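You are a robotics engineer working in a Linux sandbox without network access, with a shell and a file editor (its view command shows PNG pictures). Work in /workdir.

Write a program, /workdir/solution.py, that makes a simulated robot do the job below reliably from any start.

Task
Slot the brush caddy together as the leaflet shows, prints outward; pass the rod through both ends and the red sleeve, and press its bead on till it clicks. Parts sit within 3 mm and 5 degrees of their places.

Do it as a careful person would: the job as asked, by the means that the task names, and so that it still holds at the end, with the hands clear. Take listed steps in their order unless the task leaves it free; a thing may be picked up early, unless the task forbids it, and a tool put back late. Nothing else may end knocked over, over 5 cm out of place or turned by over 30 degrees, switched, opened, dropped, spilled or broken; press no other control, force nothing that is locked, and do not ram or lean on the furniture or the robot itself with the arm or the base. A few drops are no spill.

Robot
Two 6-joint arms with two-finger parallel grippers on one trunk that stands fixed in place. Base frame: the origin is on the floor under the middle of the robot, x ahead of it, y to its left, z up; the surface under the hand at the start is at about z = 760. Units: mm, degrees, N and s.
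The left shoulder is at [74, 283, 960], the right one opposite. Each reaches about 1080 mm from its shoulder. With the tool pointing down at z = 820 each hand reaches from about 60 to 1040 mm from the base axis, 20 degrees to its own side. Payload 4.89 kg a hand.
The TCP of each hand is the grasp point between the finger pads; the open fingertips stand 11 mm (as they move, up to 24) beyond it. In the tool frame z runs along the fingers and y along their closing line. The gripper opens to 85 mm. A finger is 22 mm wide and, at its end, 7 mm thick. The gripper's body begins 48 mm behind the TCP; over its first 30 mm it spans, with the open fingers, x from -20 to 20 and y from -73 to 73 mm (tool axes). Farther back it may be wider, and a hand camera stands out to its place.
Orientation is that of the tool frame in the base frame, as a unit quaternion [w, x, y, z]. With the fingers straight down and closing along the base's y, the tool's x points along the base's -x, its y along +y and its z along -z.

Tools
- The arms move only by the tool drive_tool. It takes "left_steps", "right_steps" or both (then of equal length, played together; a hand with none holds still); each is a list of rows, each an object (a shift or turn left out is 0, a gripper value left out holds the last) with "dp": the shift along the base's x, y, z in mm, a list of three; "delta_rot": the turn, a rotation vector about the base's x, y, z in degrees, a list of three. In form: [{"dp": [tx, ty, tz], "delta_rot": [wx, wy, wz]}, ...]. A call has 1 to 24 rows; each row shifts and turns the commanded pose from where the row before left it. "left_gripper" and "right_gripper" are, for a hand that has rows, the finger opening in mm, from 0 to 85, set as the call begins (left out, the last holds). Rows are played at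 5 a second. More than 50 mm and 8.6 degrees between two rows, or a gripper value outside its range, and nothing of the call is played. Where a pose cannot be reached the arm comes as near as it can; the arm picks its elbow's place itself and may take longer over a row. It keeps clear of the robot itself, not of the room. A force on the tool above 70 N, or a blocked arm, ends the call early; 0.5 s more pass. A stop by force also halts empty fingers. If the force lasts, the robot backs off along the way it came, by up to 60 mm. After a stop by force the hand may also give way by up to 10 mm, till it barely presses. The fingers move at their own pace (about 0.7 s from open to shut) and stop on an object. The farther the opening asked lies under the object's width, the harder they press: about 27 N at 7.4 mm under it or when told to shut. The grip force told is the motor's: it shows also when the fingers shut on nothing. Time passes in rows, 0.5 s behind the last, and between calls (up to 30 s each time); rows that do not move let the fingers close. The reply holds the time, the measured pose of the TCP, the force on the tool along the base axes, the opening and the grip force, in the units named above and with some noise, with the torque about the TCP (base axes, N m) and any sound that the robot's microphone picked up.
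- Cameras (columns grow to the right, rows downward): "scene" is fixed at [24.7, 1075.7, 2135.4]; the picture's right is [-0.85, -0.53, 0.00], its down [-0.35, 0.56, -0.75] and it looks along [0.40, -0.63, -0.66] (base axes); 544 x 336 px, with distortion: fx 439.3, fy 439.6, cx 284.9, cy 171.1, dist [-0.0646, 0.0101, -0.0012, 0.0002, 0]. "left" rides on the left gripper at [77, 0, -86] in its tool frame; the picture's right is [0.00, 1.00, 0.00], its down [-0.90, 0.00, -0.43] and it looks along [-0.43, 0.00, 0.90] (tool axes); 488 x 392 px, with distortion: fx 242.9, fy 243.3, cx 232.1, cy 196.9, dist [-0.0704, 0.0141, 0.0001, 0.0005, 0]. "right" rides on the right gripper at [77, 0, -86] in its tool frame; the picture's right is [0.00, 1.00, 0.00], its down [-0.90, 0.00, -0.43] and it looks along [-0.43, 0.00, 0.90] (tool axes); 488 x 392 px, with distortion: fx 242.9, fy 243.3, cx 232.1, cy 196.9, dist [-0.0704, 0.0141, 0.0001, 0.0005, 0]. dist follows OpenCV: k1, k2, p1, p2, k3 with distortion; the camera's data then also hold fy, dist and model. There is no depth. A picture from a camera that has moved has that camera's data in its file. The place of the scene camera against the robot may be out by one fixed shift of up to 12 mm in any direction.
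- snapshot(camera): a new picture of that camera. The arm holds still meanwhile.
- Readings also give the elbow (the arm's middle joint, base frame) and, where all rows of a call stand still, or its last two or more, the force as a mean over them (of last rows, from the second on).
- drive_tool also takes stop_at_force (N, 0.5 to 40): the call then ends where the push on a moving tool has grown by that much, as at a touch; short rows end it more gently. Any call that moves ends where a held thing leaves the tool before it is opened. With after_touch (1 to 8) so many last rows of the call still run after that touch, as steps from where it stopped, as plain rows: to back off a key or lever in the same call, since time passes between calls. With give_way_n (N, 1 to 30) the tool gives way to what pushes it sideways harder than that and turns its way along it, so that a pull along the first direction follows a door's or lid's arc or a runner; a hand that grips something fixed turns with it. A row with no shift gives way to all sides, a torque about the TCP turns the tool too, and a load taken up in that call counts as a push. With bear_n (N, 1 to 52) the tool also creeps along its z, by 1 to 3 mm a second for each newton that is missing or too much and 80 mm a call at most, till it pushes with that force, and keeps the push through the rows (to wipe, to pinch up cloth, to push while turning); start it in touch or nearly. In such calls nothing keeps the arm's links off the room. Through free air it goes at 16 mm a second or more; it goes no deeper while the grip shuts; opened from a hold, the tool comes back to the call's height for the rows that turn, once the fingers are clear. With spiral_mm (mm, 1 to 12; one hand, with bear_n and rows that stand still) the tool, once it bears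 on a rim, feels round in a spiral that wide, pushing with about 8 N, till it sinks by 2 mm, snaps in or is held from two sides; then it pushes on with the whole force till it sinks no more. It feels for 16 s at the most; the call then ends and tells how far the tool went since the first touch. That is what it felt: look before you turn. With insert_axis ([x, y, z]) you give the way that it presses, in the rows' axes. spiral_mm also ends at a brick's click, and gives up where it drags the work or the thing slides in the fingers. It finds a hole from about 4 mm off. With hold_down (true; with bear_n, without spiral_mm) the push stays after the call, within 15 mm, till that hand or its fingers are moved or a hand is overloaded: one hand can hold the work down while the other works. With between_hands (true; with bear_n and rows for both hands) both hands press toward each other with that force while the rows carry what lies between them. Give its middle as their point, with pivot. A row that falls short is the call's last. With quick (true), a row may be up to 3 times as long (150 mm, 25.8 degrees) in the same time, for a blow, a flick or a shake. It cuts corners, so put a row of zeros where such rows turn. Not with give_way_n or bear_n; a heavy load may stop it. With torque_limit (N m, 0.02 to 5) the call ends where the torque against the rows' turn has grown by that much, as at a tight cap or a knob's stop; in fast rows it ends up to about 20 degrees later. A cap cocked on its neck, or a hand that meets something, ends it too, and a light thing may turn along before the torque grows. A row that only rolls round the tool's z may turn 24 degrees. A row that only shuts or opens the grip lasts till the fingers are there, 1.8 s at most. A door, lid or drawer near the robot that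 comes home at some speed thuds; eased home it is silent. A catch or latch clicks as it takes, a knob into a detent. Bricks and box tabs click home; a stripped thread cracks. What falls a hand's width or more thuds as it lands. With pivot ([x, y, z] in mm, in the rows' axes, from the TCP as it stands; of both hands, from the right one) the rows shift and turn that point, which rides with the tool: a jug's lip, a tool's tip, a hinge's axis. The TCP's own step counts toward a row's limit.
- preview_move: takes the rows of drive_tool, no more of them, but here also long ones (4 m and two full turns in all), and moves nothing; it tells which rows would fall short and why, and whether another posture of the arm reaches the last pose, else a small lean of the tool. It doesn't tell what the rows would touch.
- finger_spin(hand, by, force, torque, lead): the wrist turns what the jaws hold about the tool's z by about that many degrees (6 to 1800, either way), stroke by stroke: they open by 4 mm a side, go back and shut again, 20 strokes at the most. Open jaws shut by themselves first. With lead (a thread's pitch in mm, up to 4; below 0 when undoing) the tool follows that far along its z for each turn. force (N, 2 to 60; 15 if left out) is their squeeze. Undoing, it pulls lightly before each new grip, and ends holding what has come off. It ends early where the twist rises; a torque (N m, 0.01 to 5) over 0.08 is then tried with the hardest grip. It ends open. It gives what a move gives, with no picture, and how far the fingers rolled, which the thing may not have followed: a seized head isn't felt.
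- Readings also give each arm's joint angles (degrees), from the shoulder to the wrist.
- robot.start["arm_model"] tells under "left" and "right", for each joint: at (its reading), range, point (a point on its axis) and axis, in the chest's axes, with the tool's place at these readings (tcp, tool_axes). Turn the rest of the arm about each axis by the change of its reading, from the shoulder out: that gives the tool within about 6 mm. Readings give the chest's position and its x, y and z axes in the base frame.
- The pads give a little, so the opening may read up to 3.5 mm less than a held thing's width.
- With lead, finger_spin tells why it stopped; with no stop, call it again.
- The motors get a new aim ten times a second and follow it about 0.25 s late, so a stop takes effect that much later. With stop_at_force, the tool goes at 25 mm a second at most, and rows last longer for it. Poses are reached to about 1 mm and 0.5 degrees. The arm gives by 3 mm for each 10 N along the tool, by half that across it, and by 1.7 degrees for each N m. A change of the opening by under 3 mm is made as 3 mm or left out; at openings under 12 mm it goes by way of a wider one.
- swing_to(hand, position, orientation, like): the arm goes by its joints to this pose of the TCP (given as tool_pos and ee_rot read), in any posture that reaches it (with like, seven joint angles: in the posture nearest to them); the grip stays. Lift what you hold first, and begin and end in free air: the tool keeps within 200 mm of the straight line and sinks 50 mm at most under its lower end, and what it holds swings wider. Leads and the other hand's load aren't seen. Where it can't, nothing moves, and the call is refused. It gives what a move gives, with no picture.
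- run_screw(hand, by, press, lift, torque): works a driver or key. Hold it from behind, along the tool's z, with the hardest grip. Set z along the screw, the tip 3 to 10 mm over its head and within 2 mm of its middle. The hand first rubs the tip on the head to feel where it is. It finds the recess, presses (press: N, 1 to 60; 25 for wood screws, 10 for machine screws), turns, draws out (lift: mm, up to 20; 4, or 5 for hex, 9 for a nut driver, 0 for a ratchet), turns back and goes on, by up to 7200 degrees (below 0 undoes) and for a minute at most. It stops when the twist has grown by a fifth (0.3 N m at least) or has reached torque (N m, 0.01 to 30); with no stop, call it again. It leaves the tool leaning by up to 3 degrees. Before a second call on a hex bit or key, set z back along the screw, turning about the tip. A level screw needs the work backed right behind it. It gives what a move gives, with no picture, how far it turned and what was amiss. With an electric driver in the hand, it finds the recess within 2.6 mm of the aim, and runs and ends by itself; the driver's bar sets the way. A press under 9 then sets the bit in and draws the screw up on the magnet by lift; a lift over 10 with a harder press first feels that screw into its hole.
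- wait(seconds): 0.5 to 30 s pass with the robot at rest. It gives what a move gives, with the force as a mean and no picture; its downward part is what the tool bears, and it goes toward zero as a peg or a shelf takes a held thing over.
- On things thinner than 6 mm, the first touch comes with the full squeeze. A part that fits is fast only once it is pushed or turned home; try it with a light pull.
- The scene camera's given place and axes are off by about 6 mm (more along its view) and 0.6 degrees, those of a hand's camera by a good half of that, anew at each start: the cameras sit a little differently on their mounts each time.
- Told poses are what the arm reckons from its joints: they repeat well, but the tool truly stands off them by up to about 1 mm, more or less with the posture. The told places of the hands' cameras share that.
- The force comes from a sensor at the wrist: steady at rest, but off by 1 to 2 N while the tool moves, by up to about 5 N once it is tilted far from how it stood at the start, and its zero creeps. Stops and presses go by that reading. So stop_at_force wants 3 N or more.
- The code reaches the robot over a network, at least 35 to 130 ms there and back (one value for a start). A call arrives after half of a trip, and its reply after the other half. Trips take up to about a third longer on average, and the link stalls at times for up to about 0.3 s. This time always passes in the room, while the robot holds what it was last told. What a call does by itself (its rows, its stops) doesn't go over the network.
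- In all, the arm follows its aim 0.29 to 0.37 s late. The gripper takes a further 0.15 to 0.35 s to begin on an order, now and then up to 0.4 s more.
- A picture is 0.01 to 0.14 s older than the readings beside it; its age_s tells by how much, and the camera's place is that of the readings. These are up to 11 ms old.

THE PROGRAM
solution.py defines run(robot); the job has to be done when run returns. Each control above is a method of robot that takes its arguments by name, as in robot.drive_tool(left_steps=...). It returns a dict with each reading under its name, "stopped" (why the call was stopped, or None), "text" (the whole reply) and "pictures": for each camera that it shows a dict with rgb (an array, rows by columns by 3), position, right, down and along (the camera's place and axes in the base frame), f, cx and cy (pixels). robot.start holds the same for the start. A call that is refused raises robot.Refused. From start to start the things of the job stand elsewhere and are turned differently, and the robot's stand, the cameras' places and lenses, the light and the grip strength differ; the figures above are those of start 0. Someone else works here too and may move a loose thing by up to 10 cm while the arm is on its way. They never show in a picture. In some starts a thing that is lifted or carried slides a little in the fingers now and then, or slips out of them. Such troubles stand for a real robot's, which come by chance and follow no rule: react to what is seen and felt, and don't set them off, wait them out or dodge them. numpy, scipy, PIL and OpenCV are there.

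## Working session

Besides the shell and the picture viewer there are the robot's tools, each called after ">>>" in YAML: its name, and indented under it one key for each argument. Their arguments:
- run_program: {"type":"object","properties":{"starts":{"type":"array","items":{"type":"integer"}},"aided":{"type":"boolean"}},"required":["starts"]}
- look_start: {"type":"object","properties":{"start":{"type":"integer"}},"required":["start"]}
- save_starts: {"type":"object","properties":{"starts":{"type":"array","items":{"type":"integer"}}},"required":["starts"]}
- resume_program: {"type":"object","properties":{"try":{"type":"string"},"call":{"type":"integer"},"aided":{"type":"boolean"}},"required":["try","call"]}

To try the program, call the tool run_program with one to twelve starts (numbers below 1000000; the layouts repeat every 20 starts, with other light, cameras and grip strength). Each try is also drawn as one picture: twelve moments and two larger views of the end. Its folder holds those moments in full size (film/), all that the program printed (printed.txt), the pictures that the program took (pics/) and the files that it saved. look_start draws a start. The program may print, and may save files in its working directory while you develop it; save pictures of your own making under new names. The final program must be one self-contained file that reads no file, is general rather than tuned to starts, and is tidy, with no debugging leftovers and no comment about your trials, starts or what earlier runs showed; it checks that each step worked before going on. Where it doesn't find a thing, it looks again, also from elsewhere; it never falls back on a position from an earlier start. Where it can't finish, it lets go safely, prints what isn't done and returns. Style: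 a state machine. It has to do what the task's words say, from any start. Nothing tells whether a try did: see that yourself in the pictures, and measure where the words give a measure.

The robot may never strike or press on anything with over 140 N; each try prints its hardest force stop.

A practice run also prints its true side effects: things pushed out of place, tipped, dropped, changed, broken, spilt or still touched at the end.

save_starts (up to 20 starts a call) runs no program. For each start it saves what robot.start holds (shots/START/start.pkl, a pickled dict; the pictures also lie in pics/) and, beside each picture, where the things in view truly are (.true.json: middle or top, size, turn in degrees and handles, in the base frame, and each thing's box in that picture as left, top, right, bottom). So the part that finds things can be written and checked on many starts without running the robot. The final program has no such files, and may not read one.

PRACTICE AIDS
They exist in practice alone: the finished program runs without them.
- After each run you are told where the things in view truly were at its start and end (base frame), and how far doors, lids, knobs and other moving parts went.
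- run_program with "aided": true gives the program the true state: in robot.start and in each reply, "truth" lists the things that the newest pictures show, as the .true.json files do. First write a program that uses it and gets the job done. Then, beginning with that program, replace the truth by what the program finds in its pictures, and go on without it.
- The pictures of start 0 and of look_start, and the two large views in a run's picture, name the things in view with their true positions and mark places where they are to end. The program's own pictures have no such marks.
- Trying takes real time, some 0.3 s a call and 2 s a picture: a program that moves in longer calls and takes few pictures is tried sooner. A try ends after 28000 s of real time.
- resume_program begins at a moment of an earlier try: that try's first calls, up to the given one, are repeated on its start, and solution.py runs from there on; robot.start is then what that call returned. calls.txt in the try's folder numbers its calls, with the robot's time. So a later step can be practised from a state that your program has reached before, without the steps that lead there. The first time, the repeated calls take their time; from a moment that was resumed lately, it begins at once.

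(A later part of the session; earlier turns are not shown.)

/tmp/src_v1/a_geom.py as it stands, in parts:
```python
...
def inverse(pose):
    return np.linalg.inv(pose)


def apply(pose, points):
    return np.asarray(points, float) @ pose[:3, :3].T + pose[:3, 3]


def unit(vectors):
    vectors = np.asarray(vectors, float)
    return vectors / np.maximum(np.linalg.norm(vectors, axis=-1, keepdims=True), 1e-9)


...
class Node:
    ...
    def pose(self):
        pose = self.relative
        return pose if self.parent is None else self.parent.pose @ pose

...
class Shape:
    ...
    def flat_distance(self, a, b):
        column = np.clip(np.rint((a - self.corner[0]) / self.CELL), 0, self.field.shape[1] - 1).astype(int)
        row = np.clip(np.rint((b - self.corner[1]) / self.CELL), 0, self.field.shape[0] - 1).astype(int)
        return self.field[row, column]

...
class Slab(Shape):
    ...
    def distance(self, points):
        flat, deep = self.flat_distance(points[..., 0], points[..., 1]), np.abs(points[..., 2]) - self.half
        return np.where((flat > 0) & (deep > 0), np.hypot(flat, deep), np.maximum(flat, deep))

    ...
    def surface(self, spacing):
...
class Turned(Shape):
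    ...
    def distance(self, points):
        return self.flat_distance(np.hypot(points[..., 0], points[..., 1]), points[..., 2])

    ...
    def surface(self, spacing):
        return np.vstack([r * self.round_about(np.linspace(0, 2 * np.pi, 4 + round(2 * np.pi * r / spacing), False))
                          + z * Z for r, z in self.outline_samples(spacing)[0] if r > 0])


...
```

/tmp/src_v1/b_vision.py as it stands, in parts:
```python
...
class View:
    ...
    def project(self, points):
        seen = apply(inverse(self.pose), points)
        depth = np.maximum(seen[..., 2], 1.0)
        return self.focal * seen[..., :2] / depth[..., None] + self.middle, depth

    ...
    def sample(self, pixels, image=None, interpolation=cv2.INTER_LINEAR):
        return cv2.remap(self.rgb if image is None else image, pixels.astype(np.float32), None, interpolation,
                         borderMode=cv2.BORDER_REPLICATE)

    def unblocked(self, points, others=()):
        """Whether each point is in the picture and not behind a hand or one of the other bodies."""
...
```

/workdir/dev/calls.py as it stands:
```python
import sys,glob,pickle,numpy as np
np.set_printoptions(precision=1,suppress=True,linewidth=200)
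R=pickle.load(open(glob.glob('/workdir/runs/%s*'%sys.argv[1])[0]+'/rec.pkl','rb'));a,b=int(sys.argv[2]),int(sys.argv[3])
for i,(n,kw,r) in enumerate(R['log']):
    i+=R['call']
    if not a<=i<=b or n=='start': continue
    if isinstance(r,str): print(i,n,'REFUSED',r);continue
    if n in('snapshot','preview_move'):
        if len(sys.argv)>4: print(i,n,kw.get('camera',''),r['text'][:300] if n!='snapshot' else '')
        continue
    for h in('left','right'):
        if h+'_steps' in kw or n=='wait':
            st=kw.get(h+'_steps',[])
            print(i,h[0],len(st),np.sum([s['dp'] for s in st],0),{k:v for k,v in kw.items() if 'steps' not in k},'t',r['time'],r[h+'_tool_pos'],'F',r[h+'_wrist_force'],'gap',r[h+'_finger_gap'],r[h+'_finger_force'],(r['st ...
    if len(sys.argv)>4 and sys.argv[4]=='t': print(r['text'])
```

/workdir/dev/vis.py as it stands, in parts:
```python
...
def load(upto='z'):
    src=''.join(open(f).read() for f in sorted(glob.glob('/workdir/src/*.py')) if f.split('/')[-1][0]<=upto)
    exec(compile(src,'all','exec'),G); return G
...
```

View /tmp/a.png

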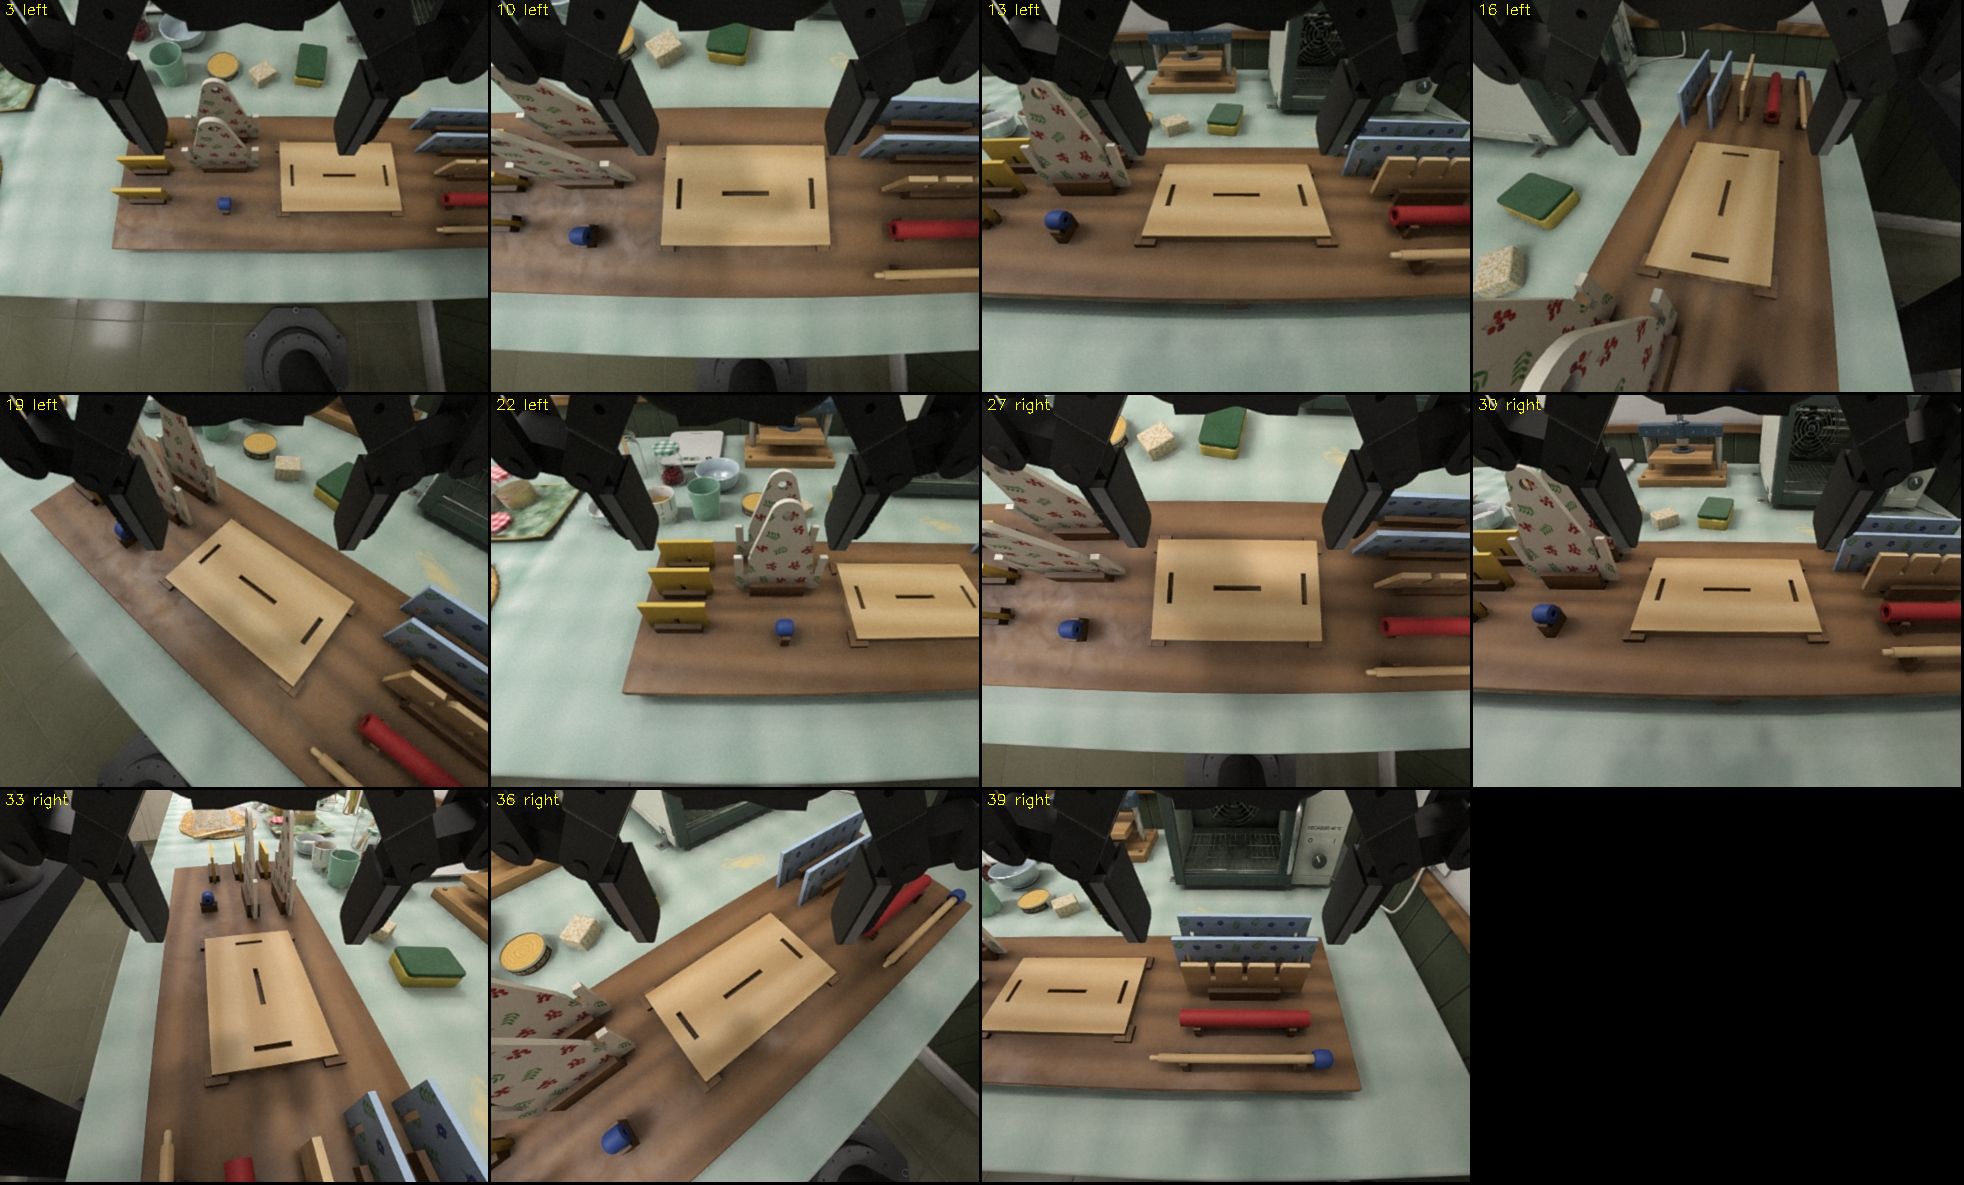

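```bash
cd /workdir; python dev/calls.py 013_start0 316 328; echo; python dev/calls.py 013_start2 333 345; echo; python dev/calls.py 013_start5 310 330; echo;  python dev/calls.py 013_start3 296 315; echo; python dev/calls.py 013_start17 74 80 t | cut -c1-700
```

```text
318 r 14 [ -18.9 -162.4  127. ] {} t 492.3 [600.2, -279.7, 1072.2] F [0.2, 0.2, -0.6] gap 0.0 19.6 
320 l 10 [ -54.1  169.4 -105.7] {} t 495.6 [565.6, 224.1, 893.3] F [0.9, 0.0, 0.1] gap 40.0 0.2 
322 l 1 [-0.2  0.3 -0.4] {} t 496.8 [565.6, 224.3, 893.2] F [0.6, 0.3, 0.5] gap 40.0 0.0 
323 l 10 [  0.   0. -50.] {'stop_at_force': 6} t 499.6 [565.4, 224.4, 842.8] F [0.6, -0.1, 0.6] gap 40.0 0.0 
324 l 1 [0. 0. 0.] {'left_gripper': 0} t 500.9 [565.0, 224.5, 842.8] F [-1.2, -0.2, 0.4] gap 30.0 26.5 
325 l 1 [0. 0. 0.] {} t 501.9 [565.0, 224.5, 842.9] F [-2.1, 0.0, 0.7] gap 30.0 26.9 
326 l 2 [ 0.  0. 60.] {} t 503.1 [565.0, 224.4, 903.0] F [0.9, 0.6, -0.5] gap 22.4 26.5 
328 r 9 [ 60.  -99.9 139.9] {} t 505.8 [660.1, -379.6, 1212.0] F [0.7, -0.1, -0.5] gap 0.0 19.3 

335 r 14 [ -19.6 -162.5  126.4] {} t 478.2 [548.8, -329.8, 1071.2] F [-0.5, -0.4, -0.6] gap 0.0 23.8 
337 l 10 [ -54.4  170.  -105.5] {} t 481.5 [515.7, 174.6, 894.2] F [0.0, -0.2, 0.2] gap 40.0 0.0 
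339 l 1 [ 0.   0.3 -0.7] {} t 482.6 [515.1, 174.7, 892.6] F [-0.2, -0.2, 0.3] gap 40.0 0.0 
340 l 10 [  0.   0. -50.] {'stop_at_force': 6} t 485.2 [514.8, 174.6, 842.6] F [-0.6, 0.3, 0.7] gap 40.0 0.0 
341 l 1 [0. 0. 0.] {'left_gripper': 0} t 486.5 [514.7, 174.6, 842.5] F [-1.3, 0.7, 1.2] gap 30.0 31.3 
342 l 1 [0. 0. 0.] {} t 487.3 [514.7, 174.6, 842.5] F [-0.5, 0.4, 0.5] gap 30.0 31.1 
343 l 2 [ 0.  0. 60.] {} t 488.4 [515.3, 175.3, 902.2] F [0.2, -0.1, -0.4] gap 22.0 30.4 
345 r 9 [  59.5 -100.4  139.9] {} t 491.1 [607.6, -430.0, 1211.0] F [-0.3, -0.5, -0.5] gap 0.0 24.4 

310 r 1 [  0. -15.   0.] {} t 467.4 [520.6, -167.9, 946.2] F [-0.3, 0.4, -0.2] gap 0.0 20.6 
314 r 14 [ -19.9 -162.5  125.4] {} t 471.8 [500.9, -331.0, 1071.5] F [-0.7, 0.8, -0.2] gap 0.0 21.0 
316 l 10 [ -54.6  170.8 -105.7] {} t 475.0 [465.0, 174.9, 892.9] F [0.4, 0.0, 0.7] gap 40.0 0.0 
318 l 1 [ 0.4 -0.4  0.1] {} t 476.3 [465.8, 174.1, 893.0] F [-0.1, -0.2, 0.5] gap 40.0 0.1 
319 l 10 [  0.   0. -50.] {'stop_at_force': 6} t 479.0 [465.9, 173.8, 843.2] F [-0.5, -0.3, 0.5] gap 40.0 0.1 
320 l 1 [0. 0. 0.] {'left_gripper': 0} t 480.5 [465.9, 173.6, 845.7] F [-2.1, -0.1, 7.0] gap 22.1 25.5 
321 l 1 [0. 0. 0.] {} t 481.4 [465.9, 173.6, 845.7] F [-2.0, 0.1, 7.3] gap 22.1 25.6 
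323 l 3 [ 0.  0. 30.] {} t 482.8 [465.7, 173.8, 873.4] F [-0.4, 0.1, 0.3] gap 22.1 25.9 
325 l 7 [ 54.7 -78.1  85. ] {} t 485.3 [520.8, 96.4, 958.4] F [-0.3, 0.1, 0.2] gap 22.1 25.9 
326 r 1 [0. 0. 0.] {'right_gripper': 85} t 487.2 [500.9, -331.0, 1071.5] F [-0.3, 0.7, -0.4] gap 85.1 0.1 
328 r 15 [-94.7 372.1 -55. ] {} t 491.2 [405.7, 41.6, 1016.2] F [-0.5, 1.9, -0.1] gap 85.1 0.1 

296 r 1 [ 0.3 -0.1 -0.1] {} t 425.0 [571.5, -206.9, 949.0] F [0.9, -0.6, -0.8] gap 9.5 24.1 
297 r 21 [ 0. 30.  0.] {'stop_at_force': 4} t 429.8 [571.2, -177.5, 949.2] F [0.2, -0.4, -0.6] gap 9.5 23.8 
298 r 18 [ 0.  70.  -0.1] {'stop_at_force': 4} t 434.1 [571.1, -107.6, 949.3] F [0.6, -0.7, -0.3] gap 9.5 23.6 
299 r 1 [0. 0. 0.] {'right_gripper': 30} t 435.4 [571.1, -107.6, 949.3] F [0.8, -0.7, -0.2] gap 30.4 0.0 
300 r 2 [ 0.  0. 50.] {} t 436.4 [571.0, -107.8, 999.3] F [0.5, -0.2, -1.3] gap 30.4 0.1 
301 r 1 [0. 0. 0.] {'right_gripper': 85} t 438.1 [571.1, -107.8, 999.2] F [0.7, -0.1, -1.2] gap 85.2 0.0 
303 r 15 [-63.2 -24.8  49.9] {} t 441.9 [508.4, -131.9, 1049.0] F [-0.2, -0.9, -0.7] gap 85.2 0.1 
306 r 1 [0. 0. 0.] {'right_gripper': 0} t 444.6 [508.5, -131.8, 1048.9] F [-0.3, -1.2, -0.5] gap 0.0 19.3 
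308 r 15 [  62.2  -68.8 -102.1] {} t 448.6 [569.8, -200.7, 946.6] F [0.0, -0.4, 0.3] gap 0.0 19.6 
309 r 20 [-0.1 76.5 -0.1] {'stop_at_force': 4} t 450.3 [570.3, -186.9, 947.5] F [0.7, 0.0, -0.3] gap 0.0 19.9 stopped in row 6 (right hand): the force on the tool changed
310 r 12 [ 0. 22.  0.] {'stop_at_force': 4} t 453.4 [570.4, -165.4, 947.4] F [0.6, -1.0, -0.3] gap 0.0 14.7 
311 l 1 [0. 0. 0.] {'left_gripper': 40} t 454.8 [570.5, 55.6, 950.2] F [1.6, 0.3, 0.3] gap 40.0 0.0 
312 l 2 [ 0.  0. 50.] {} t 455.9 [570.6, 55.9, 1000.0] F [1.6, 0.8, -0.4] gap 40.0 0.0 
313 r 1 [  0. -15.   0.] {} t 456.7 [570.2, -180.2, 947.4] F [0.4, -0.6, -0.2] gap 0.0 19.6 

74 l 10 [  0.   0. -50.] {'stop_at_force': 6} t 94.5 [700.0, 75.7, 944.2] F [-0.2, -0.3, 0.1] gap 25.9 0.0 
time: 94.5
left_tool_pos: [700.0, 75.7, 944.2]
left_ee_rot: [0.0, 0.706, 0.708, 0.001]
left_wrist_force: [-0.2, -0.3, 0.1]
left_moment: [0.03, -0.01, 0.01]
left_finger_gap: 25.9
left_finger_force: 0.0
left_joint angles: [17.7, 34.7, 0.0, 73.6, 108.3, 90.1, -72.2]
left_elbow: [289.0, 340.0, 1309.0]
right_tool_pos: [598.2, -430.1, 1071.7]
right_ee_rot: [0.0, -0.002, 1.0, -0.002]
right_wrist_force: [0.1, 0.5, -0.3]
right_moment: [-0.05, 0.02, -0.01]
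right_finger_gap: 85.3
right_finger_force: 0.1
right_joint angles: [-15.3, 4.8, 0.0, 95.5, 100.4, 90.3, -15.5]
right_elbow: [95.9, -423.1, 1383.8]
left joints allow a turn about the tool's z of: [100.0, -240.0]
chest position: [0.0, -0.0, 960.0]
chest axes: [[1.0, 0.0, 0.0], [0.0, 1.0, 0.0], [0.0, 0.0, 1.0]]
75 l 1 [0. 0. 0.] {'left_gripper': 0} t 96.0 [700.0, 75.7, 944.2] F [-0.3, 0.1, 0.1] gap 6.1 20.6 
time: 96.0
left_tool_pos: [700.0, 75.7, 944.2]
left_ee_rot: [-0.001, 0.71, 0.705, 0.001]
left_wrist_force: [-0.3, 0.1, 0.1]
left_mean force: [-0.17, -0.05, 0.24]
left_moment: [-0.01, 0.02, 0.0]
left_finger_gap: 6.1
left_finger_force: 20.6
left_joint angles: [17.7, 34.7, 0.0, 73.5, 108.3, 90.1, -72.7]
left_elbow: [289.0, 340.0, 1309.0]
right_tool_pos: [598.3, -430.1, 1071.7]
right_ee_rot: [0.0, -0.002, 1.0, -0.002]
right_wrist_force: [0.2, 0.5, -0.2]
right_mean force: [0.07, 0.55, -0.28]
right_moment: [-0.07, 0.03, 0.0]
right_finger_gap: 85.3
right_finger_force: 0.1
right_joint angles: [-15.3, 4.8, 0.0, 95.5, 100.4, 90.3, -15.5]
right_elbow: [95.9, -423.1, 1383.8]
left joints allow a turn about the tool's z of: [100.0, -240.0]
chest position: [0.0, -0.0, 960.0]
chest axes: [[1.0, 0.0, 0.0], [0.0, 1.0, 0.0], [0.0, 0.0, 1.0]]
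76 l 1 [0. 0. 0.] {} t 96.9 [700.0, 75.7, 944.2] F [0.0, -0.2, 0.2] gap 6.1 21.0 
time: 96.9
left_tool_pos: [700.0, 75.7, 944.2]
left_ee_rot: [-0.001, 0.71, 0.705, 0.001]
left_wrist_force: [0.0, -0.2, 0.2]
left_mean force: [-0.26, -0.06, 0.3]
left_moment: [0.02, 0.05, 0.0]
left_finger_gap: 6.1
left_finger_force: 21.0
left_joint angles: [17.7, 34.7, 0.0, 73.5, 108.3, 90.1, -72.7]
left_elbow: [289.0, 340.0, 1309.0]
right_tool_pos: [598.3, -430.0, 1071.7]
right_ee_rot: [0.0, -0.002, 1.0, -0.002]
right_wrist_force: [0.0, 0.5, -0.3]
right_mean force: [0.09, 0.54, -0.3]
right_moment: [-0.06, 0.01, -0.01]
right_finger_gap: 85.3
right_finger_force: 0.0
right_joint angles: [-15.3, 4.8, 0.0, 95.5, 100.4, 90.3, -15.5]
right_elbow: [95.9, -423.1, 1383.8]
left joints allow a turn about the tool's z of: [100.0, -240.0]
chest position: [0.0, -0.0, 960.0]
chest axes: [[1.0, 0.0, 0.0], [0.0, 1.0, 0.0], [0.0, 0.0, 1.0]]
77 l 4 [ 0.  0. 41.] {} t 98.4 [700.1, 75.7, 985.6] F [-0.2, -0.2, -0.8] gap 6.1 21.7 
time: 98.4
left_tool_pos: [700.1, 75.7, 985.6]
left_ee_rot: [-0.001, 0.71, 0.705, 0.001]
left_wrist_force: [-0.2, -0.2, -0.8]
left_moment: [0.03, -0.02, -0.01]
left_finger_gap: 6.1
left_finger_force: 21.7
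left_joint angles: [17.7, 33.1, 0.0, 69.9, 103.0, 90.1, -72.7]
left_elbow: [278.9, 343.1, 1316.1]
right_tool_pos: [598.3, -430.0, 1071.7]
right_ee_rot: [0.0, -0.002, 1.0, -0.002]
right_wrist_force: [0.1, 0.8, -0.4]
right_moment: [-0.1, 0.02, -0.01]
right_finger_gap: 85.3
right_finger_force: 0.0
right_joint angles: [-15.3, 4.8, 0.0, 95.5, 100.4, 90.3, -15.5]
right_elbow: [95.9, -423.1, 1383.8]
left joints allow a turn about the tool's z of: [100.0, -240.0]
chest position: [0.0, -0.0, 960.0]
chest axes: [[1.0, 0.0, 0.0], [0.0, 1.0, 0.0], [0.0, 0.0, 1.0]]
78 preview_move  left hand would fall short: row 4 (row 4: joint 3 at its end (1 is at the shoulder); short by 24.0 mm and 7.0 degrees; another posture of the arm reaches the last pose)
79 snapshot left 
80 snapshot right 
```

```bash
cd /workdir; grep -l -i "left the tool\|slip" runs/*/printed.txt runs/*/calls.txt; grep -i "left the tool\|slipped\|thud" runs/*/printed.txt | cut -c1-330; ls runs/005_start0 runs/006_start0; head -c 1500 runs/013_start3/calls.txt
```

```text
runs/004_start0/printed.txt
runs/004_start0/printed.txt:STOP stopped in row 12 (left hand): the held thing left the tool; the commanded pose is now the measured one
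runs/011_start1/printed.txt:   #329 heard: thud
runs/011_start1/printed.txt:   #462 heard: thud
runs/005_start0:
calls.txt
film
film.png
pics
printed.txt
solution.py

runs/006_start0:
calls.txt
film
film.png
log.pkl
pics
printed.txt
solution.py
1 1.9 s drive_tool
2 3.9 s drive_tool
3 4.0 s snapshot
4 4.2 s preview_move
5 6.4 s drive_tool
6 6.5 s preview_move
7 8.6 s drive_tool
8 8.7 s preview_move
9 11.9 s drive_tool
10 12.0 s snapshot
11 12.1 s preview_move
12 14.2 s drive_tool
13 14.2 s snapshot
14 14.3 s preview_move
15 18.0 s drive_tool
16 18.1 s snapshot
17 18.2 s preview_move
18 22.7 s drive_tool
19 22.7 s snapshot
20 22.9 s preview_move
21 25.9 s drive_tool
22 26.0 s snapshot
23 26.1 s preview_move
24 27.9 s drive_tool
25 28.1 s preview_move
26 31.5 s drive_tool
27 31.5 s snapshot
28 31.6 s preview_move
29 33.7 s drive_tool
30 33.7 s snapshot
31 33.9 s preview_move
32 37.5 s drive_tool
33 37.6 s snapshot
34 37.7 s preview_move
35 42.4 s drive_tool
36 42.4 s snapshot
37 42.6 s preview_move
38 45.6 s drive_tool
39 45.7 s snapshot
40 45.8 s preview_move
41 47.6 s drive_tool
42 52.4 s drive_tool
43 52.7 s preview_move
44 56.1 s drive_tool
45 56.2 s snapshot
46 57.1 s drive_tool
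47 59.8 s drive_tool
48 61.0 s drive_tool
49 61.9 s drive_tool
50 63.3 s drive_tool
51 63.5 s preview_move
52 67.0 s drive_tool
53 68.2 s drive_tool
54 68.4 s preview_move
55 72.1 s drive_tool
56 72.2 s snapshot
57 72.3 s snapshot
58 73.3 s drive_tool
59 73.4 s snapshot
60 73.5 s snapshot
61 74.5 s drive_tool
62 76.9 s drive_tool
63 78.2 s drive_tool
64 79.6 s drive_tool
65 79.7 s snapshot
66 79.8 s snapshot
67 80.2 s preview_move
68 83.6 s drive_tool
69 84.9 s drive_tool
70 85.0 s preview_move
71 88.5 s drive_tool
72 88.5 s snapshot
73 89
```

```bash
cd /workdir; grep -n -B8 -A6 "left the tool" runs/004_start0/printed.txt | cut -c1-260; tail -n 50 runs/004_start0/solution.py | cut -c1-200; ls runs/004_start0/pics | tail -20; grep -n -B12 -A4 thud runs/011_start1/printed.txt | cut -c1-200
```

```text
33-left go [ 580.  360. 1040.] err [-0.2  0.1 -0.2] [-0.24 -0.24 -0.16] F [0.5, 0.5, 0.3] gap 26.0 0.0 t 40.8 [-8.3, 3.6, 0.0, 101.6, 105.3, 89.8, -98.4]
34-left go [580. 360. 896.] err [ 0.7  0.6 -0.3] [0.24 0.24 0.08] F [0.8, 0.3, 0.6] gap 26.0 0.1 t 42.3 [-8.3, 12.8, 0.0, 114.4, 127.2, 90.0, -98.4]
35-left go [580. 360. 856.] err [-0.2 -0.1  0.5] [-0.   -0.16  0.  ] F [-0.1, -0.2, 0.5] gap 26.0 0.0 t 43.9 [-8.3, 16.5, 0.0, 116.9, 133.4, 90.0, -98.4]
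36-left go [579.8 359.9 856.5] err [-0.1  0.   0. ] [0. 0. 0.] F [0.1, 0.2, 0.4] gap 5.9 26.4 t 45.3 [-8.3, 16.5, 0.0, 116.9, 133.5, 90.0, -98.4]
37-left go [579.7 359.9 856.5] err [0. 0. 0.] [0. 0. 0.] F [-0.1, -0.1, 0.3] gap 5.9 26.1 t 46.3 [-8.3, 16.5, 0.0, 116.9, 133.5, 90.0, -98.4]
38-left go [580. 360. 886.] err [ 0.  -0.2 -0.3] [-0.32  0.32 -0.08] F [0.2, 0.3, -0.2] gap 5.9 26.1 t 48.0 [-8.4, 13.7, 0.0, 114.9, 128.3, 89.8, -98.5]
39-left go [580. 360. 976.] err [ 0.1  0.1 -0.2] [ 0.    0.16 -0.  ] F [0.6, 0.5, -0.5] gap 5.9 25.6 t 49.4 [-8.4, 6.9, 0.0, 107.8, 114.4, 89.8, -98.5]
40-left go [ 580.  360. 1080.] err [0.2 0.1 0.2] [-0.   -0.16  0.  ] F [0.6, -0.1, 0.1] gap 5.9 25.5 t 50.7 [-8.4, 2.7, 0.0, 96.4, 98.8, 89.8, -98.5]
41:STOP stopped in row 12 (left hand): the held thing left the tool; the commanded pose is now the measured one
42-left go [ 640.   60. 1080.] err [-0.1  0.4  0.2] [0.23 0.   0.  ] F [0.5, 0.3, 0.2] gap 0.0 21.9 t 53.8 [20.6, 24.8, 0.0, 68.7, 93.5, 90.2, 20.6]
43-right go [ 640.    30.2 1091.4] err [ 0.1 -0.1 -0.2] [-0.24  0.11 -0.04] F [1.8, 0.3, -0.6] gap 85.1 0.0 t 57.2 [12.4, 21.8, 0.0, 87.9, 124.0, 41.7, -71.0]
44-right go [ 560. -200. 1120.] err [-0.5 -0.1 -0.1] [ 0.23 -0.46  0.11] F [0.3, 0.1, -0.3] gap 85.1 0.0 t 60.7 [9.5, 4.8, 0.0, 88.6, 93.9, 89.8, 9.4]
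45-left go [ 640.  100. 1080.] err [-0.4 -0.2 -0.5] [ 0.   -0.16  0.32] F [0.7, 0.4, 0.2] gap 0.0 21.9 t 63.9 [17.3, 21.7, 0.0, 73.2, 95.0, 90.1, -72.5]
46-left go [ 580.  360. 1040.] err [0.4 0.3 0.6] [-0.16 -0.   -0.32] F [0.0, 0.0, 0.2] gap 0.0 21.9 t 66.1 [-8.3, 3.8, 0.0, 101.2, 105.0, 89.9, -98.6]
47-left go [580. 360. 891.] err [-0.5 -0.4 -0.2] [ 0.24  0.08 -0.  ] F [0.5, 0.0, 0.5] gap 0.0 21.9 t 67.6 [-8.2, 13.1, 0.0, 114.7, 127.8, 90.1, -98.5]
        r=s.r.snapshot(camera=cam); s.upd(r)
        s.log.append(dict(tag=tag,cam=cam,pic=r['pictures'][cam],rd={k:v for k,v in s.last.items() if k not in('pictures','arm_model')}))
        return r
    def look(s,h,target,dist,R,tag=''):
        along=R@np.array([-0.43,0,0.903]); c=np.array(target)-dist*along
        s.go(h,c-R@np.array([77,0,-86.]),R); return s.snap(h,tag)
    def save(s): pickle.dump(s.log,open('log.pkl','wb'))
def run(robot):
    b=B(robot)
    T=lambda tilt,yaw=0: rz(yaw)@ry(-tilt)@DOWN
    def pick(h,p,yaw):
        p=np.array(p,float)
        b.go(h,[p[0],p[1],1040],T(0,yaw),grip=26)
        b.go(h,p+[0,0,40]); b.snap(h,'above')
        b.go(h,p,step=15); b.snap(h,'at')
        b.go(h,grip=0); b.go(h); b.snap(h,'grip')
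        b.go(h,p+[0,0,30],step=8);b.go(h,p+[0,0,120])
    def put(h,p,yaw):
        p=np.array(p,float)
        b.go(h,[p[0],p[1],max(1040,p[2]+60)],T(0,yaw))
        b.go(h,p+[0,0,35]); r=b.go(h,p+[0,0,-2],step=5,stop_at_force=6);print(r['text'][:300])
        b.go(h,grip=26); b.go(h); b.go(h,[p[0],p[1],1060])
    # left hand holds, right hand looks
    b.go('right',[450,-250,1120])
    p=[640,225,948]
    pick('left',p,-90)
    b.go('left',[640,100,1080],T(0,-90))
    b.go('left',[640,60,1080],T(0,0)); b.snap('left','held')
    b.look('right',[640,60,1010],190,T(50,90),'end')
    b.look('right',[640,60,1100],260,T(50,90),'gripper')
    b.look('right',[640,60,1100],280,T(50,50),'gripper')
    b.go('right',[560,-200,1120],T(0,0))
    b.go('left',[640,100,1080],T(0,-90))
    put('left',p,-90)
    p=[580,360,856]
    pick('left',p,-90)
    b.go('left',[580,360,1080]);b.go('left',[640,60,1080],T(0,0)); b.snap('left','held')
    b.look('right',[640,60,1050],150,T(50,90),'short')
    b.go('right',[560,-200,1120],T(0,0))
    b.go('left',[640,100,1080],T(0,-90))
    put('left',p,-90)
    b.go('left',[600,300,1120],T(0,0))
    for p,tag in (([625,-220,867],'long'),([675,-240,864],'side')):
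        pick('right',p,90)
        b.go('right',[620,-200,1080]);b.go('right',[620,-60,1080],T(0,0))
        b.look('left',[620,-60,1050],160,T(50,-90),tag)
        b.look('left',[620,-60,1050],200,T(50,-90),tag)
        b.go('left',[600,300,1120])
        put('right',p,90)
    b.save()
068_right.json
068_right.png
071_right.json
071_right.png
074_right.json
074_right.png
082_left.json
082_left.png
084_left.json
084_left.png
096_right.json
096_right.png
099_right.json
099_right.png
102_right.json
102_right.png
109_left.json
109_left.png
112_left.json
112_left.png
9-(np.float64(3.072995985881186), np.float64(0.14268252062926723))
10-[take_rod] #303 t=438 cpu=5
11-   M5 #307 rod d[-0.4  0.3  0.8] r[-0.1  0.   0. ] 0.87/517 | floor 0.82/211
12-[start_rod] #312 t=452 cpu=6
13-   M6 #316 rod d[-1.  -0.5 -0.7] r[ 0.7 -0.1  0. ] 0.72/323 0.00/0
14-      sleeve d[-0.   0.7  0.5] r[-0.6  0.  -0. ] 0.87/5 0.97/125 | floor 0.84/404
15-   M7 #319 rod d[-0.   0.2  0.1] r[ 0.2  0.  -0. ] 0.72/323 0.00/0
16-      sleeve d[ 0.  -0.1 -0.6] r[0.2 0.1 0. ] 0.35/5 0.97/126 | floor 0.81/384
17-left -0.499869216864133 [-0.4 -0.5 -1. ]
18-left 0.10040468162164097 [-0.5 -3.2 -0.6]
19-left 9.800461710741345 [-0.4 -1.6 -1.2]
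20-left 69.70046173166033 [-0.3 -2.4 -0.5]
21:   #329 heard: thud
22-[push_rod] #330 t=468 cpu=7
23-   M8 #335 rod d[ 0.1 -0.1  0.5] r[ 0.5  0.4 -0. ] 0.00/0 0.37/487
24-      sleeve d[-0.  -1.3  1.5] r[ 0.6 -0.3 -0. ] 0.87/128 0.86/192 | floor 0.88/671
25-left -0.011336365557127238 [-0.2 -0.4 -0.2]
--
52-14 [473.6 125.5 962.3] [ 0.2 -0.5  0. ] 22.1 [ 470.2 -101.4  949.4] [-0.3 -0.4  0. ] []
53-15 [473.7 125.3 962.4] [ 0.  -0.4 -0.3] 22.1 [ 470.2 -101.4  949.5] [-0.5 -0.4  0. ] []
54-0 [473.2 124.1 962.6] [ 0.3 -0.7 -0.2] 22.1 [ 470.6 -100.   949.5] [-0.3 -0.4  0.1] []
55-1 [473.7 123.2 962.4] [ 0.  -0.5 -0.2] 22.1 [ 470.6 -100.1  949.5] [-0.3 -0.3  0.2] []
56-2 [473.7 123.2 962.4] [ 0.  -0.6 -0.1] 22.1 [470.1 -99.1 949.5] [-0.5 -0.4  0.4] []
57-3 [473.5 121.8 962.5] [ 0.  -0.5 -0.1] 22.1 [470.4 -97.6 949.4] [-0.4 -0.7  0.2] []
58-4 [473.5 121.8 962.5] [-0.2 -0.4 -0.2] 22.1 [470.4 -97.7 949.4] [-0.1 -0.7  0.3] []
59-5 [473.  120.5 962.3] [ 0.1 -0.4 -0.2] 22.1 [470.8 -96.5 949.4] [-0.3 -0.4  0.4] []
60-6 [473.6 119.7 962.5] [-0.3  0.3 -0.1] 22.1 [470.8 -96.5 949.5] [-0.4 -0.5  0.5] []
61-7 [473.6 119.7 962.5] [-0.5  0.1 -0.3] 22.1 [470.2 -95.3 949.4] [-0.3 -0.4  0. ] []
62-8 [473.5 118.7 962.2] [0.  1.5 0.4] 22.1 [470.3 -94.  949.4] [-0.1 -0.7  0.1] []
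63-9 [473.9 118.3 962.5] [-0.1  1.6  0.3] 22.1 [470.3 -94.  949.5] [-0.1 -0.8  0.1] []
64:   #462 heard: thud
65-END #475 t=637 cpu=13
```

View /workdir/runs/004_start0/film.png

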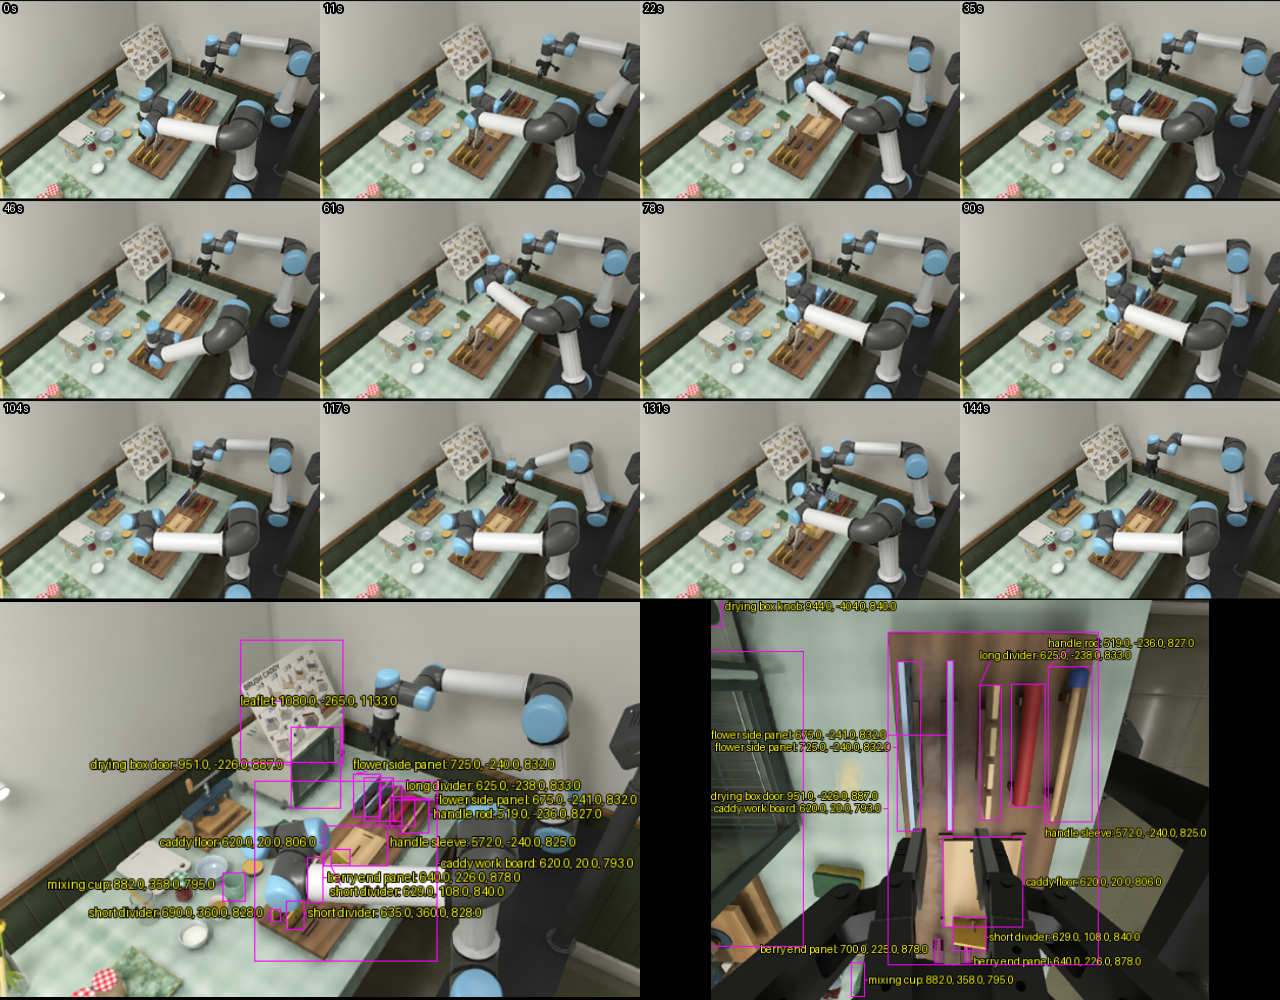

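```bash
cd /workdir; mkdir -p /tmp/det; cat > /tmp/dump.py <<'E'
import pickle,sys,os
views,found,job=last
d=dict(caddy=job.caddy.pose,parts=[(p.kind,p.pose) for p in job.parts],views=[dict(rgb=v.rgb.astype(np.uint8),valid=v.valid,focal=v.focal,middle=v.middle,pose=v.pose,tool=v.tool.pose,cam='left' if v.mount is job.left.mount else 'right',blockers=[b.pose for b in v.blockers]) for v in views])
pickle.dump(d,open('/tmp/det/%s.pkl'%sys.argv[1],'wb'))
# colours
out=[]
for v in views:
    eye=v.pose[:3,3]; row={}
    for p in [job.floor]+job.parts:
        pts=p.shape.surface(3.0)
        if p.is_plate: pts=pts[p.shape.flat_distance(pts[:,0],pts[:,1])<-3]
        w=apply(p.pose,pts); e=apply(inverse(p.pose),eye)
        ok=v.unblocked(w,[q for q in job.parts if q is not p])
        ok&=p.shape.distance(pts+unit(e-pts)*2)>0.9
        names=np.array([p.kind]*len(pts),object)
        if p.kind=='rod': names[pts[:,2]<11]='head'
        if not p.is_plate or p.kind!='floor': ok&=w[:,2]>822
        if ok.sum()<5: continue
        c=v.sample(v.project(w[ok])[0][None])[0]
        for n in set(names[ok]): row.setdefault(n,[]).append(c[names[ok]==n])
    for n,pts in (('board',[(x,y,-12) for x in (-122,-115,95,120) for y in range(-150,150,8)]+[(x,y,-12) for x in (-120,-110,-100,-90) for y in range(120,390,8)]),('table',[(x,y,-52) for x in (-200,-180,200) for y in range(-350,350,8)])):
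        w=apply(job.caddy.pose,pts); ok=v.unblocked(w,job.parts)
        if ok.sum()>5: row[n]=[v.sample(v.project(w[ok])[0][None])[0]]
    out.append(('left' if v.mount is job.left.mount else 'right',{k:np.vstack(a) for k,a in row.items()}))
pickle.dump(out,open('/tmp/det/col_%s.pkl'%sys.argv[1],'wb'))
E
ls runs | grep 013 | xargs -P2 -I{} sh -c 'python dev/replay.py {} stop=2 post=/tmp/dump.py > /dev/null'; ls /tmp/det; python -c "import matplotlib; print(matplotlib.__version__)"
python - <<'E'
import pickle
S=pickle.load(open('/workdir/shots/0/start.pkl','rb'));print(S['arm_model']['left']['range'])
E
```

```text
013_start0.pkl
013_start10.pkl
013_start13.pkl
013_start17.pkl
013_start2.pkl
013_start3.pkl
013_start4.pkl
013_start5.pkl
013_start6.pkl
013_start7.pkl
013_start8.pkl
013_start9.pkl
col_013_start0.pkl
col_013_start10.pkl
col_013_start13.pkl
col_013_start17.pkl
col_013_start2.pkl
col_013_start3.pkl
col_013_start4.pkl
col_013_start5.pkl
col_013_start6.pkl
col_013_start7.pkl
col_013_start8.pkl
col_013_start9.pkl
[[-170.0, 170.0], [-95.0, 112.0], [0.0, 0.0], [2.0, 164.0], [-66.0, 273.0], [-170.0, 170.0], [-175.0, 175.0]]Traceback (most recent call last):
  File "<string>", line 1, in <module>
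    import matplotlib; print(matplotlib.__version__)
    ^^^^^^^^^^^^^^^^^
ModuleNotFoundError: No module named 'matplotlib'
```

```bash
cd /workdir; cat > /tmp/colplot.py <<'E'
import pickle,glob,numpy as np,cv2
np.set_printoptions(precision=2,suppress=True,linewidth=200)
cols=dict(floor=(255,200,120),long=(255,128,0),rod=(200,100,50),end=(255,255,255),side=(120,200,255),short=(255,255,0),sleeve=(255,0,0),head=(0,0,255),bead=(80,80,255),board=(255,0,255),table=(0,255,0))
im=np.zeros((900,1200,3),np.uint8); acc={}
for f in sorted(glob.glob('/tmp/det/col_*')):
    o=pickle.load(open(f,'rb'))
    for cam in('left','right'):
        fl=[np.median(np.log(r['floor']),0) for c,r in o if c==cam and 'floor' in r]
        ref=np.median(fl,0); print(f[-12:],cam,np.exp(ref).round(),np.array(fl)[:,1]-ref[1])
        for c,r in o:
            if c!=cam: continue
            for k,a in r.items():
                l=np.log(a)-ref; q=np.column_stack([l[:,0]-l[:,1],l[:,2]-l[:,1],l[:,1]]); acc.setdefault(k,[]).append(q)
for k in acc:
    q=np.vstack(acc[k]); print(k,len(q),[np.percentile(q[:,i],[5,25,50,75,95]) for i in range(3)])
    q=q[np.random.choice(len(q),2500)]
    for a,b,_ in q: cv2.circle(im,(int(400+a*400),int(600-b*350)),1,cols[k],-1)
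for t in np.arange(-1.5,2,.5):
    cv2.line(im,(int(400+t*400),0),(int(400+t*400),900),(60,60,60));cv2.line(im,(0,int(600-t*350)),(1200,int(600-t*350)),(60,60,60))
cv2.imwrite('/tmp/a.png',im[...,::-1])
E
python /tmp/colplot.py
```

```text
3_start0.pkl left [217. 182. 120.] [-0.1   0.04  0.    0.02 -0.  ]
3_start0.pkl right [210. 179. 129.] [-0.18  0.    0.02 -0.02  0.04]
_start10.pkl left [254. 228. 164.] [-0.1   0.02  0.   -0.04  0.04]
_start10.pkl right [220. 200. 149.] [-0.18  0.04  0.   -0.07  0.  ]
_start13.pkl left [218. 180. 128.] [-0.11  0.04  0.02 -0.1   0.  ]
_start13.pkl right [212. 184. 137.] [-0.16 -0.    0.    0.11  0.06]
_start17.pkl left [213. 187. 137.] [-0.11  0.03  0.   -0.01  0.  ]
_start17.pkl right [219. 194. 148.] [-0.28  0.02  0.   -0.07  0.03]
3_start2.pkl left [202. 177. 133.] [-0.17  0.02 -0.02  0.    0.  ]
3_start2.pkl right [248. 211. 156.] [-0.19  0.02  0.07  0.   -0.01]
3_start3.pkl left [182. 155. 112.] [-0.01  0.   -0.12  0.    0.04]
3_start3.pkl right [189. 158. 115.] [-0.16 -0.06  0.03  0.01  0.  ]
3_start4.pkl left [235. 200. 145.] [-0.03  0.    0.05  0.11 -0.02]
3_start4.pkl right [229. 192. 142.] [-0.15  0.04  0.04 -0.    0.  ]
3_start5.pkl left [193. 171. 133.] [-0.01  0.   -0.01  0.03  0.03]
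3_start5.pkl right [251. 217. 160.] [-0.23  0.   -0.04  0.01  0.02]
3_start6.pkl left [205. 174. 129.] [-0.05  0.02  0.   -0.01  0.03]
3_start6.pkl right [202. 179. 134.] [-0.1   0.    0.05 -0.06  0.07]
3_start7.pkl left [184. 153. 108.] [-0.    0.02  0.   -0.06  0.  ]
3_start7.pkl right [205. 170. 121.] [-0.2   0.01  0.09 -0.05  0.  ]
3_start8.pkl left [176. 156. 114.] [-0.13  0.   -0.03  0.02  0.03]
3_start8.pkl right [179. 162. 122.] [-0.26  0.01  0.    0.08 -0.  ]
3_start9.pkl left [186. 162. 125.] [-0.05  0.05 -0.02  0.    0.08]
3_start9.pkl right [231. 196. 143.] [-0.14  0.    0.12 -0.05  0.14]
floor 307568 [array([-0.04, -0.02, -0.  ,  0.02,  0.04]), array([-0.06, -0.03,  0.  ,  0.03,  0.05]), array([-0.24, -0.08, -0.01,  0.06,  0.13])]
sleeve 25300 [array([0.76, 0.89, 0.96, 1.01, 1.09]), array([0.16, 0.26, 0.29, 0.32, 0.35]), array([-1.99, -1.63, -1.42, -1.21, -1.  ])]
rod 18019 [array([-0.02,  0.  ,  0.01,  0.03,  0.05]), array([-0.07, -0.04, -0.02, -0.  ,  0.04]), array([-0.63, -0.37, -0.23, -0.13, -0.03])]
bead 7098 [array([-0.52, -0.45, -0.4 , -0.35, -0.2 ]), array([0.65, 0.76, 0.81, 0.85, 0.91]), array([-1.93, -1.56, -1.13, -0.8 , -0.59])]
board 26235 [array([0.  , 0.04, 0.07, 0.1 , 0.12]), array([-0.07, -0.01,  0.04,  0.09,  0.15]), array([-0.76, -0.6 , -0.5 , -0.4 , -0.27])]
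table 19936 [array([-0.28, -0.26, -0.25, -0.23, -0.19]), array([0.2 , 0.22, 0.23, 0.24, 0.26]), array([-0.16, -0.02,  0.06,  0.14,  0.23])]
end 55525 [array([-0.19, -0.09, -0.07, -0.04,  0.3 ]), array([-0.  ,  0.12,  0.14,  0.16,  0.18]), array([-1.15, -0.63, -0.45, -0.36, -0.24])]
long 17457 [array([0.09, 0.12, 0.14, 0.16, 0.19]), array([-0.23, -0.18, -0.15, -0.13, -0.09]), array([-1.5 , -1.18, -0.98, -0.87, -0.75])]
side 50759 [array([-0.38, -0.3 , -0.25, -0.22, -0.18]), array([0.15, 0.33, 0.36, 0.41, 0.49]), array([-1.32, -1.02, -0.89, -0.78, -0.65])]
short 16513 [array([0.05, 0.07, 0.08, 0.09, 0.11]), array([-0.8 , -0.7 , -0.65, -0.6 , -0.54]), array([-0.99, -0.81, -0.71, -0.64, -0.53])]
head 1183 [array([-0.51, -0.45, -0.41, -0.34, -0.09]), array([0.33, 0.73, 0.8 , 0.84, 0.88]), array([-1.44, -1.21, -1.02, -0.91, -0.76])]
```

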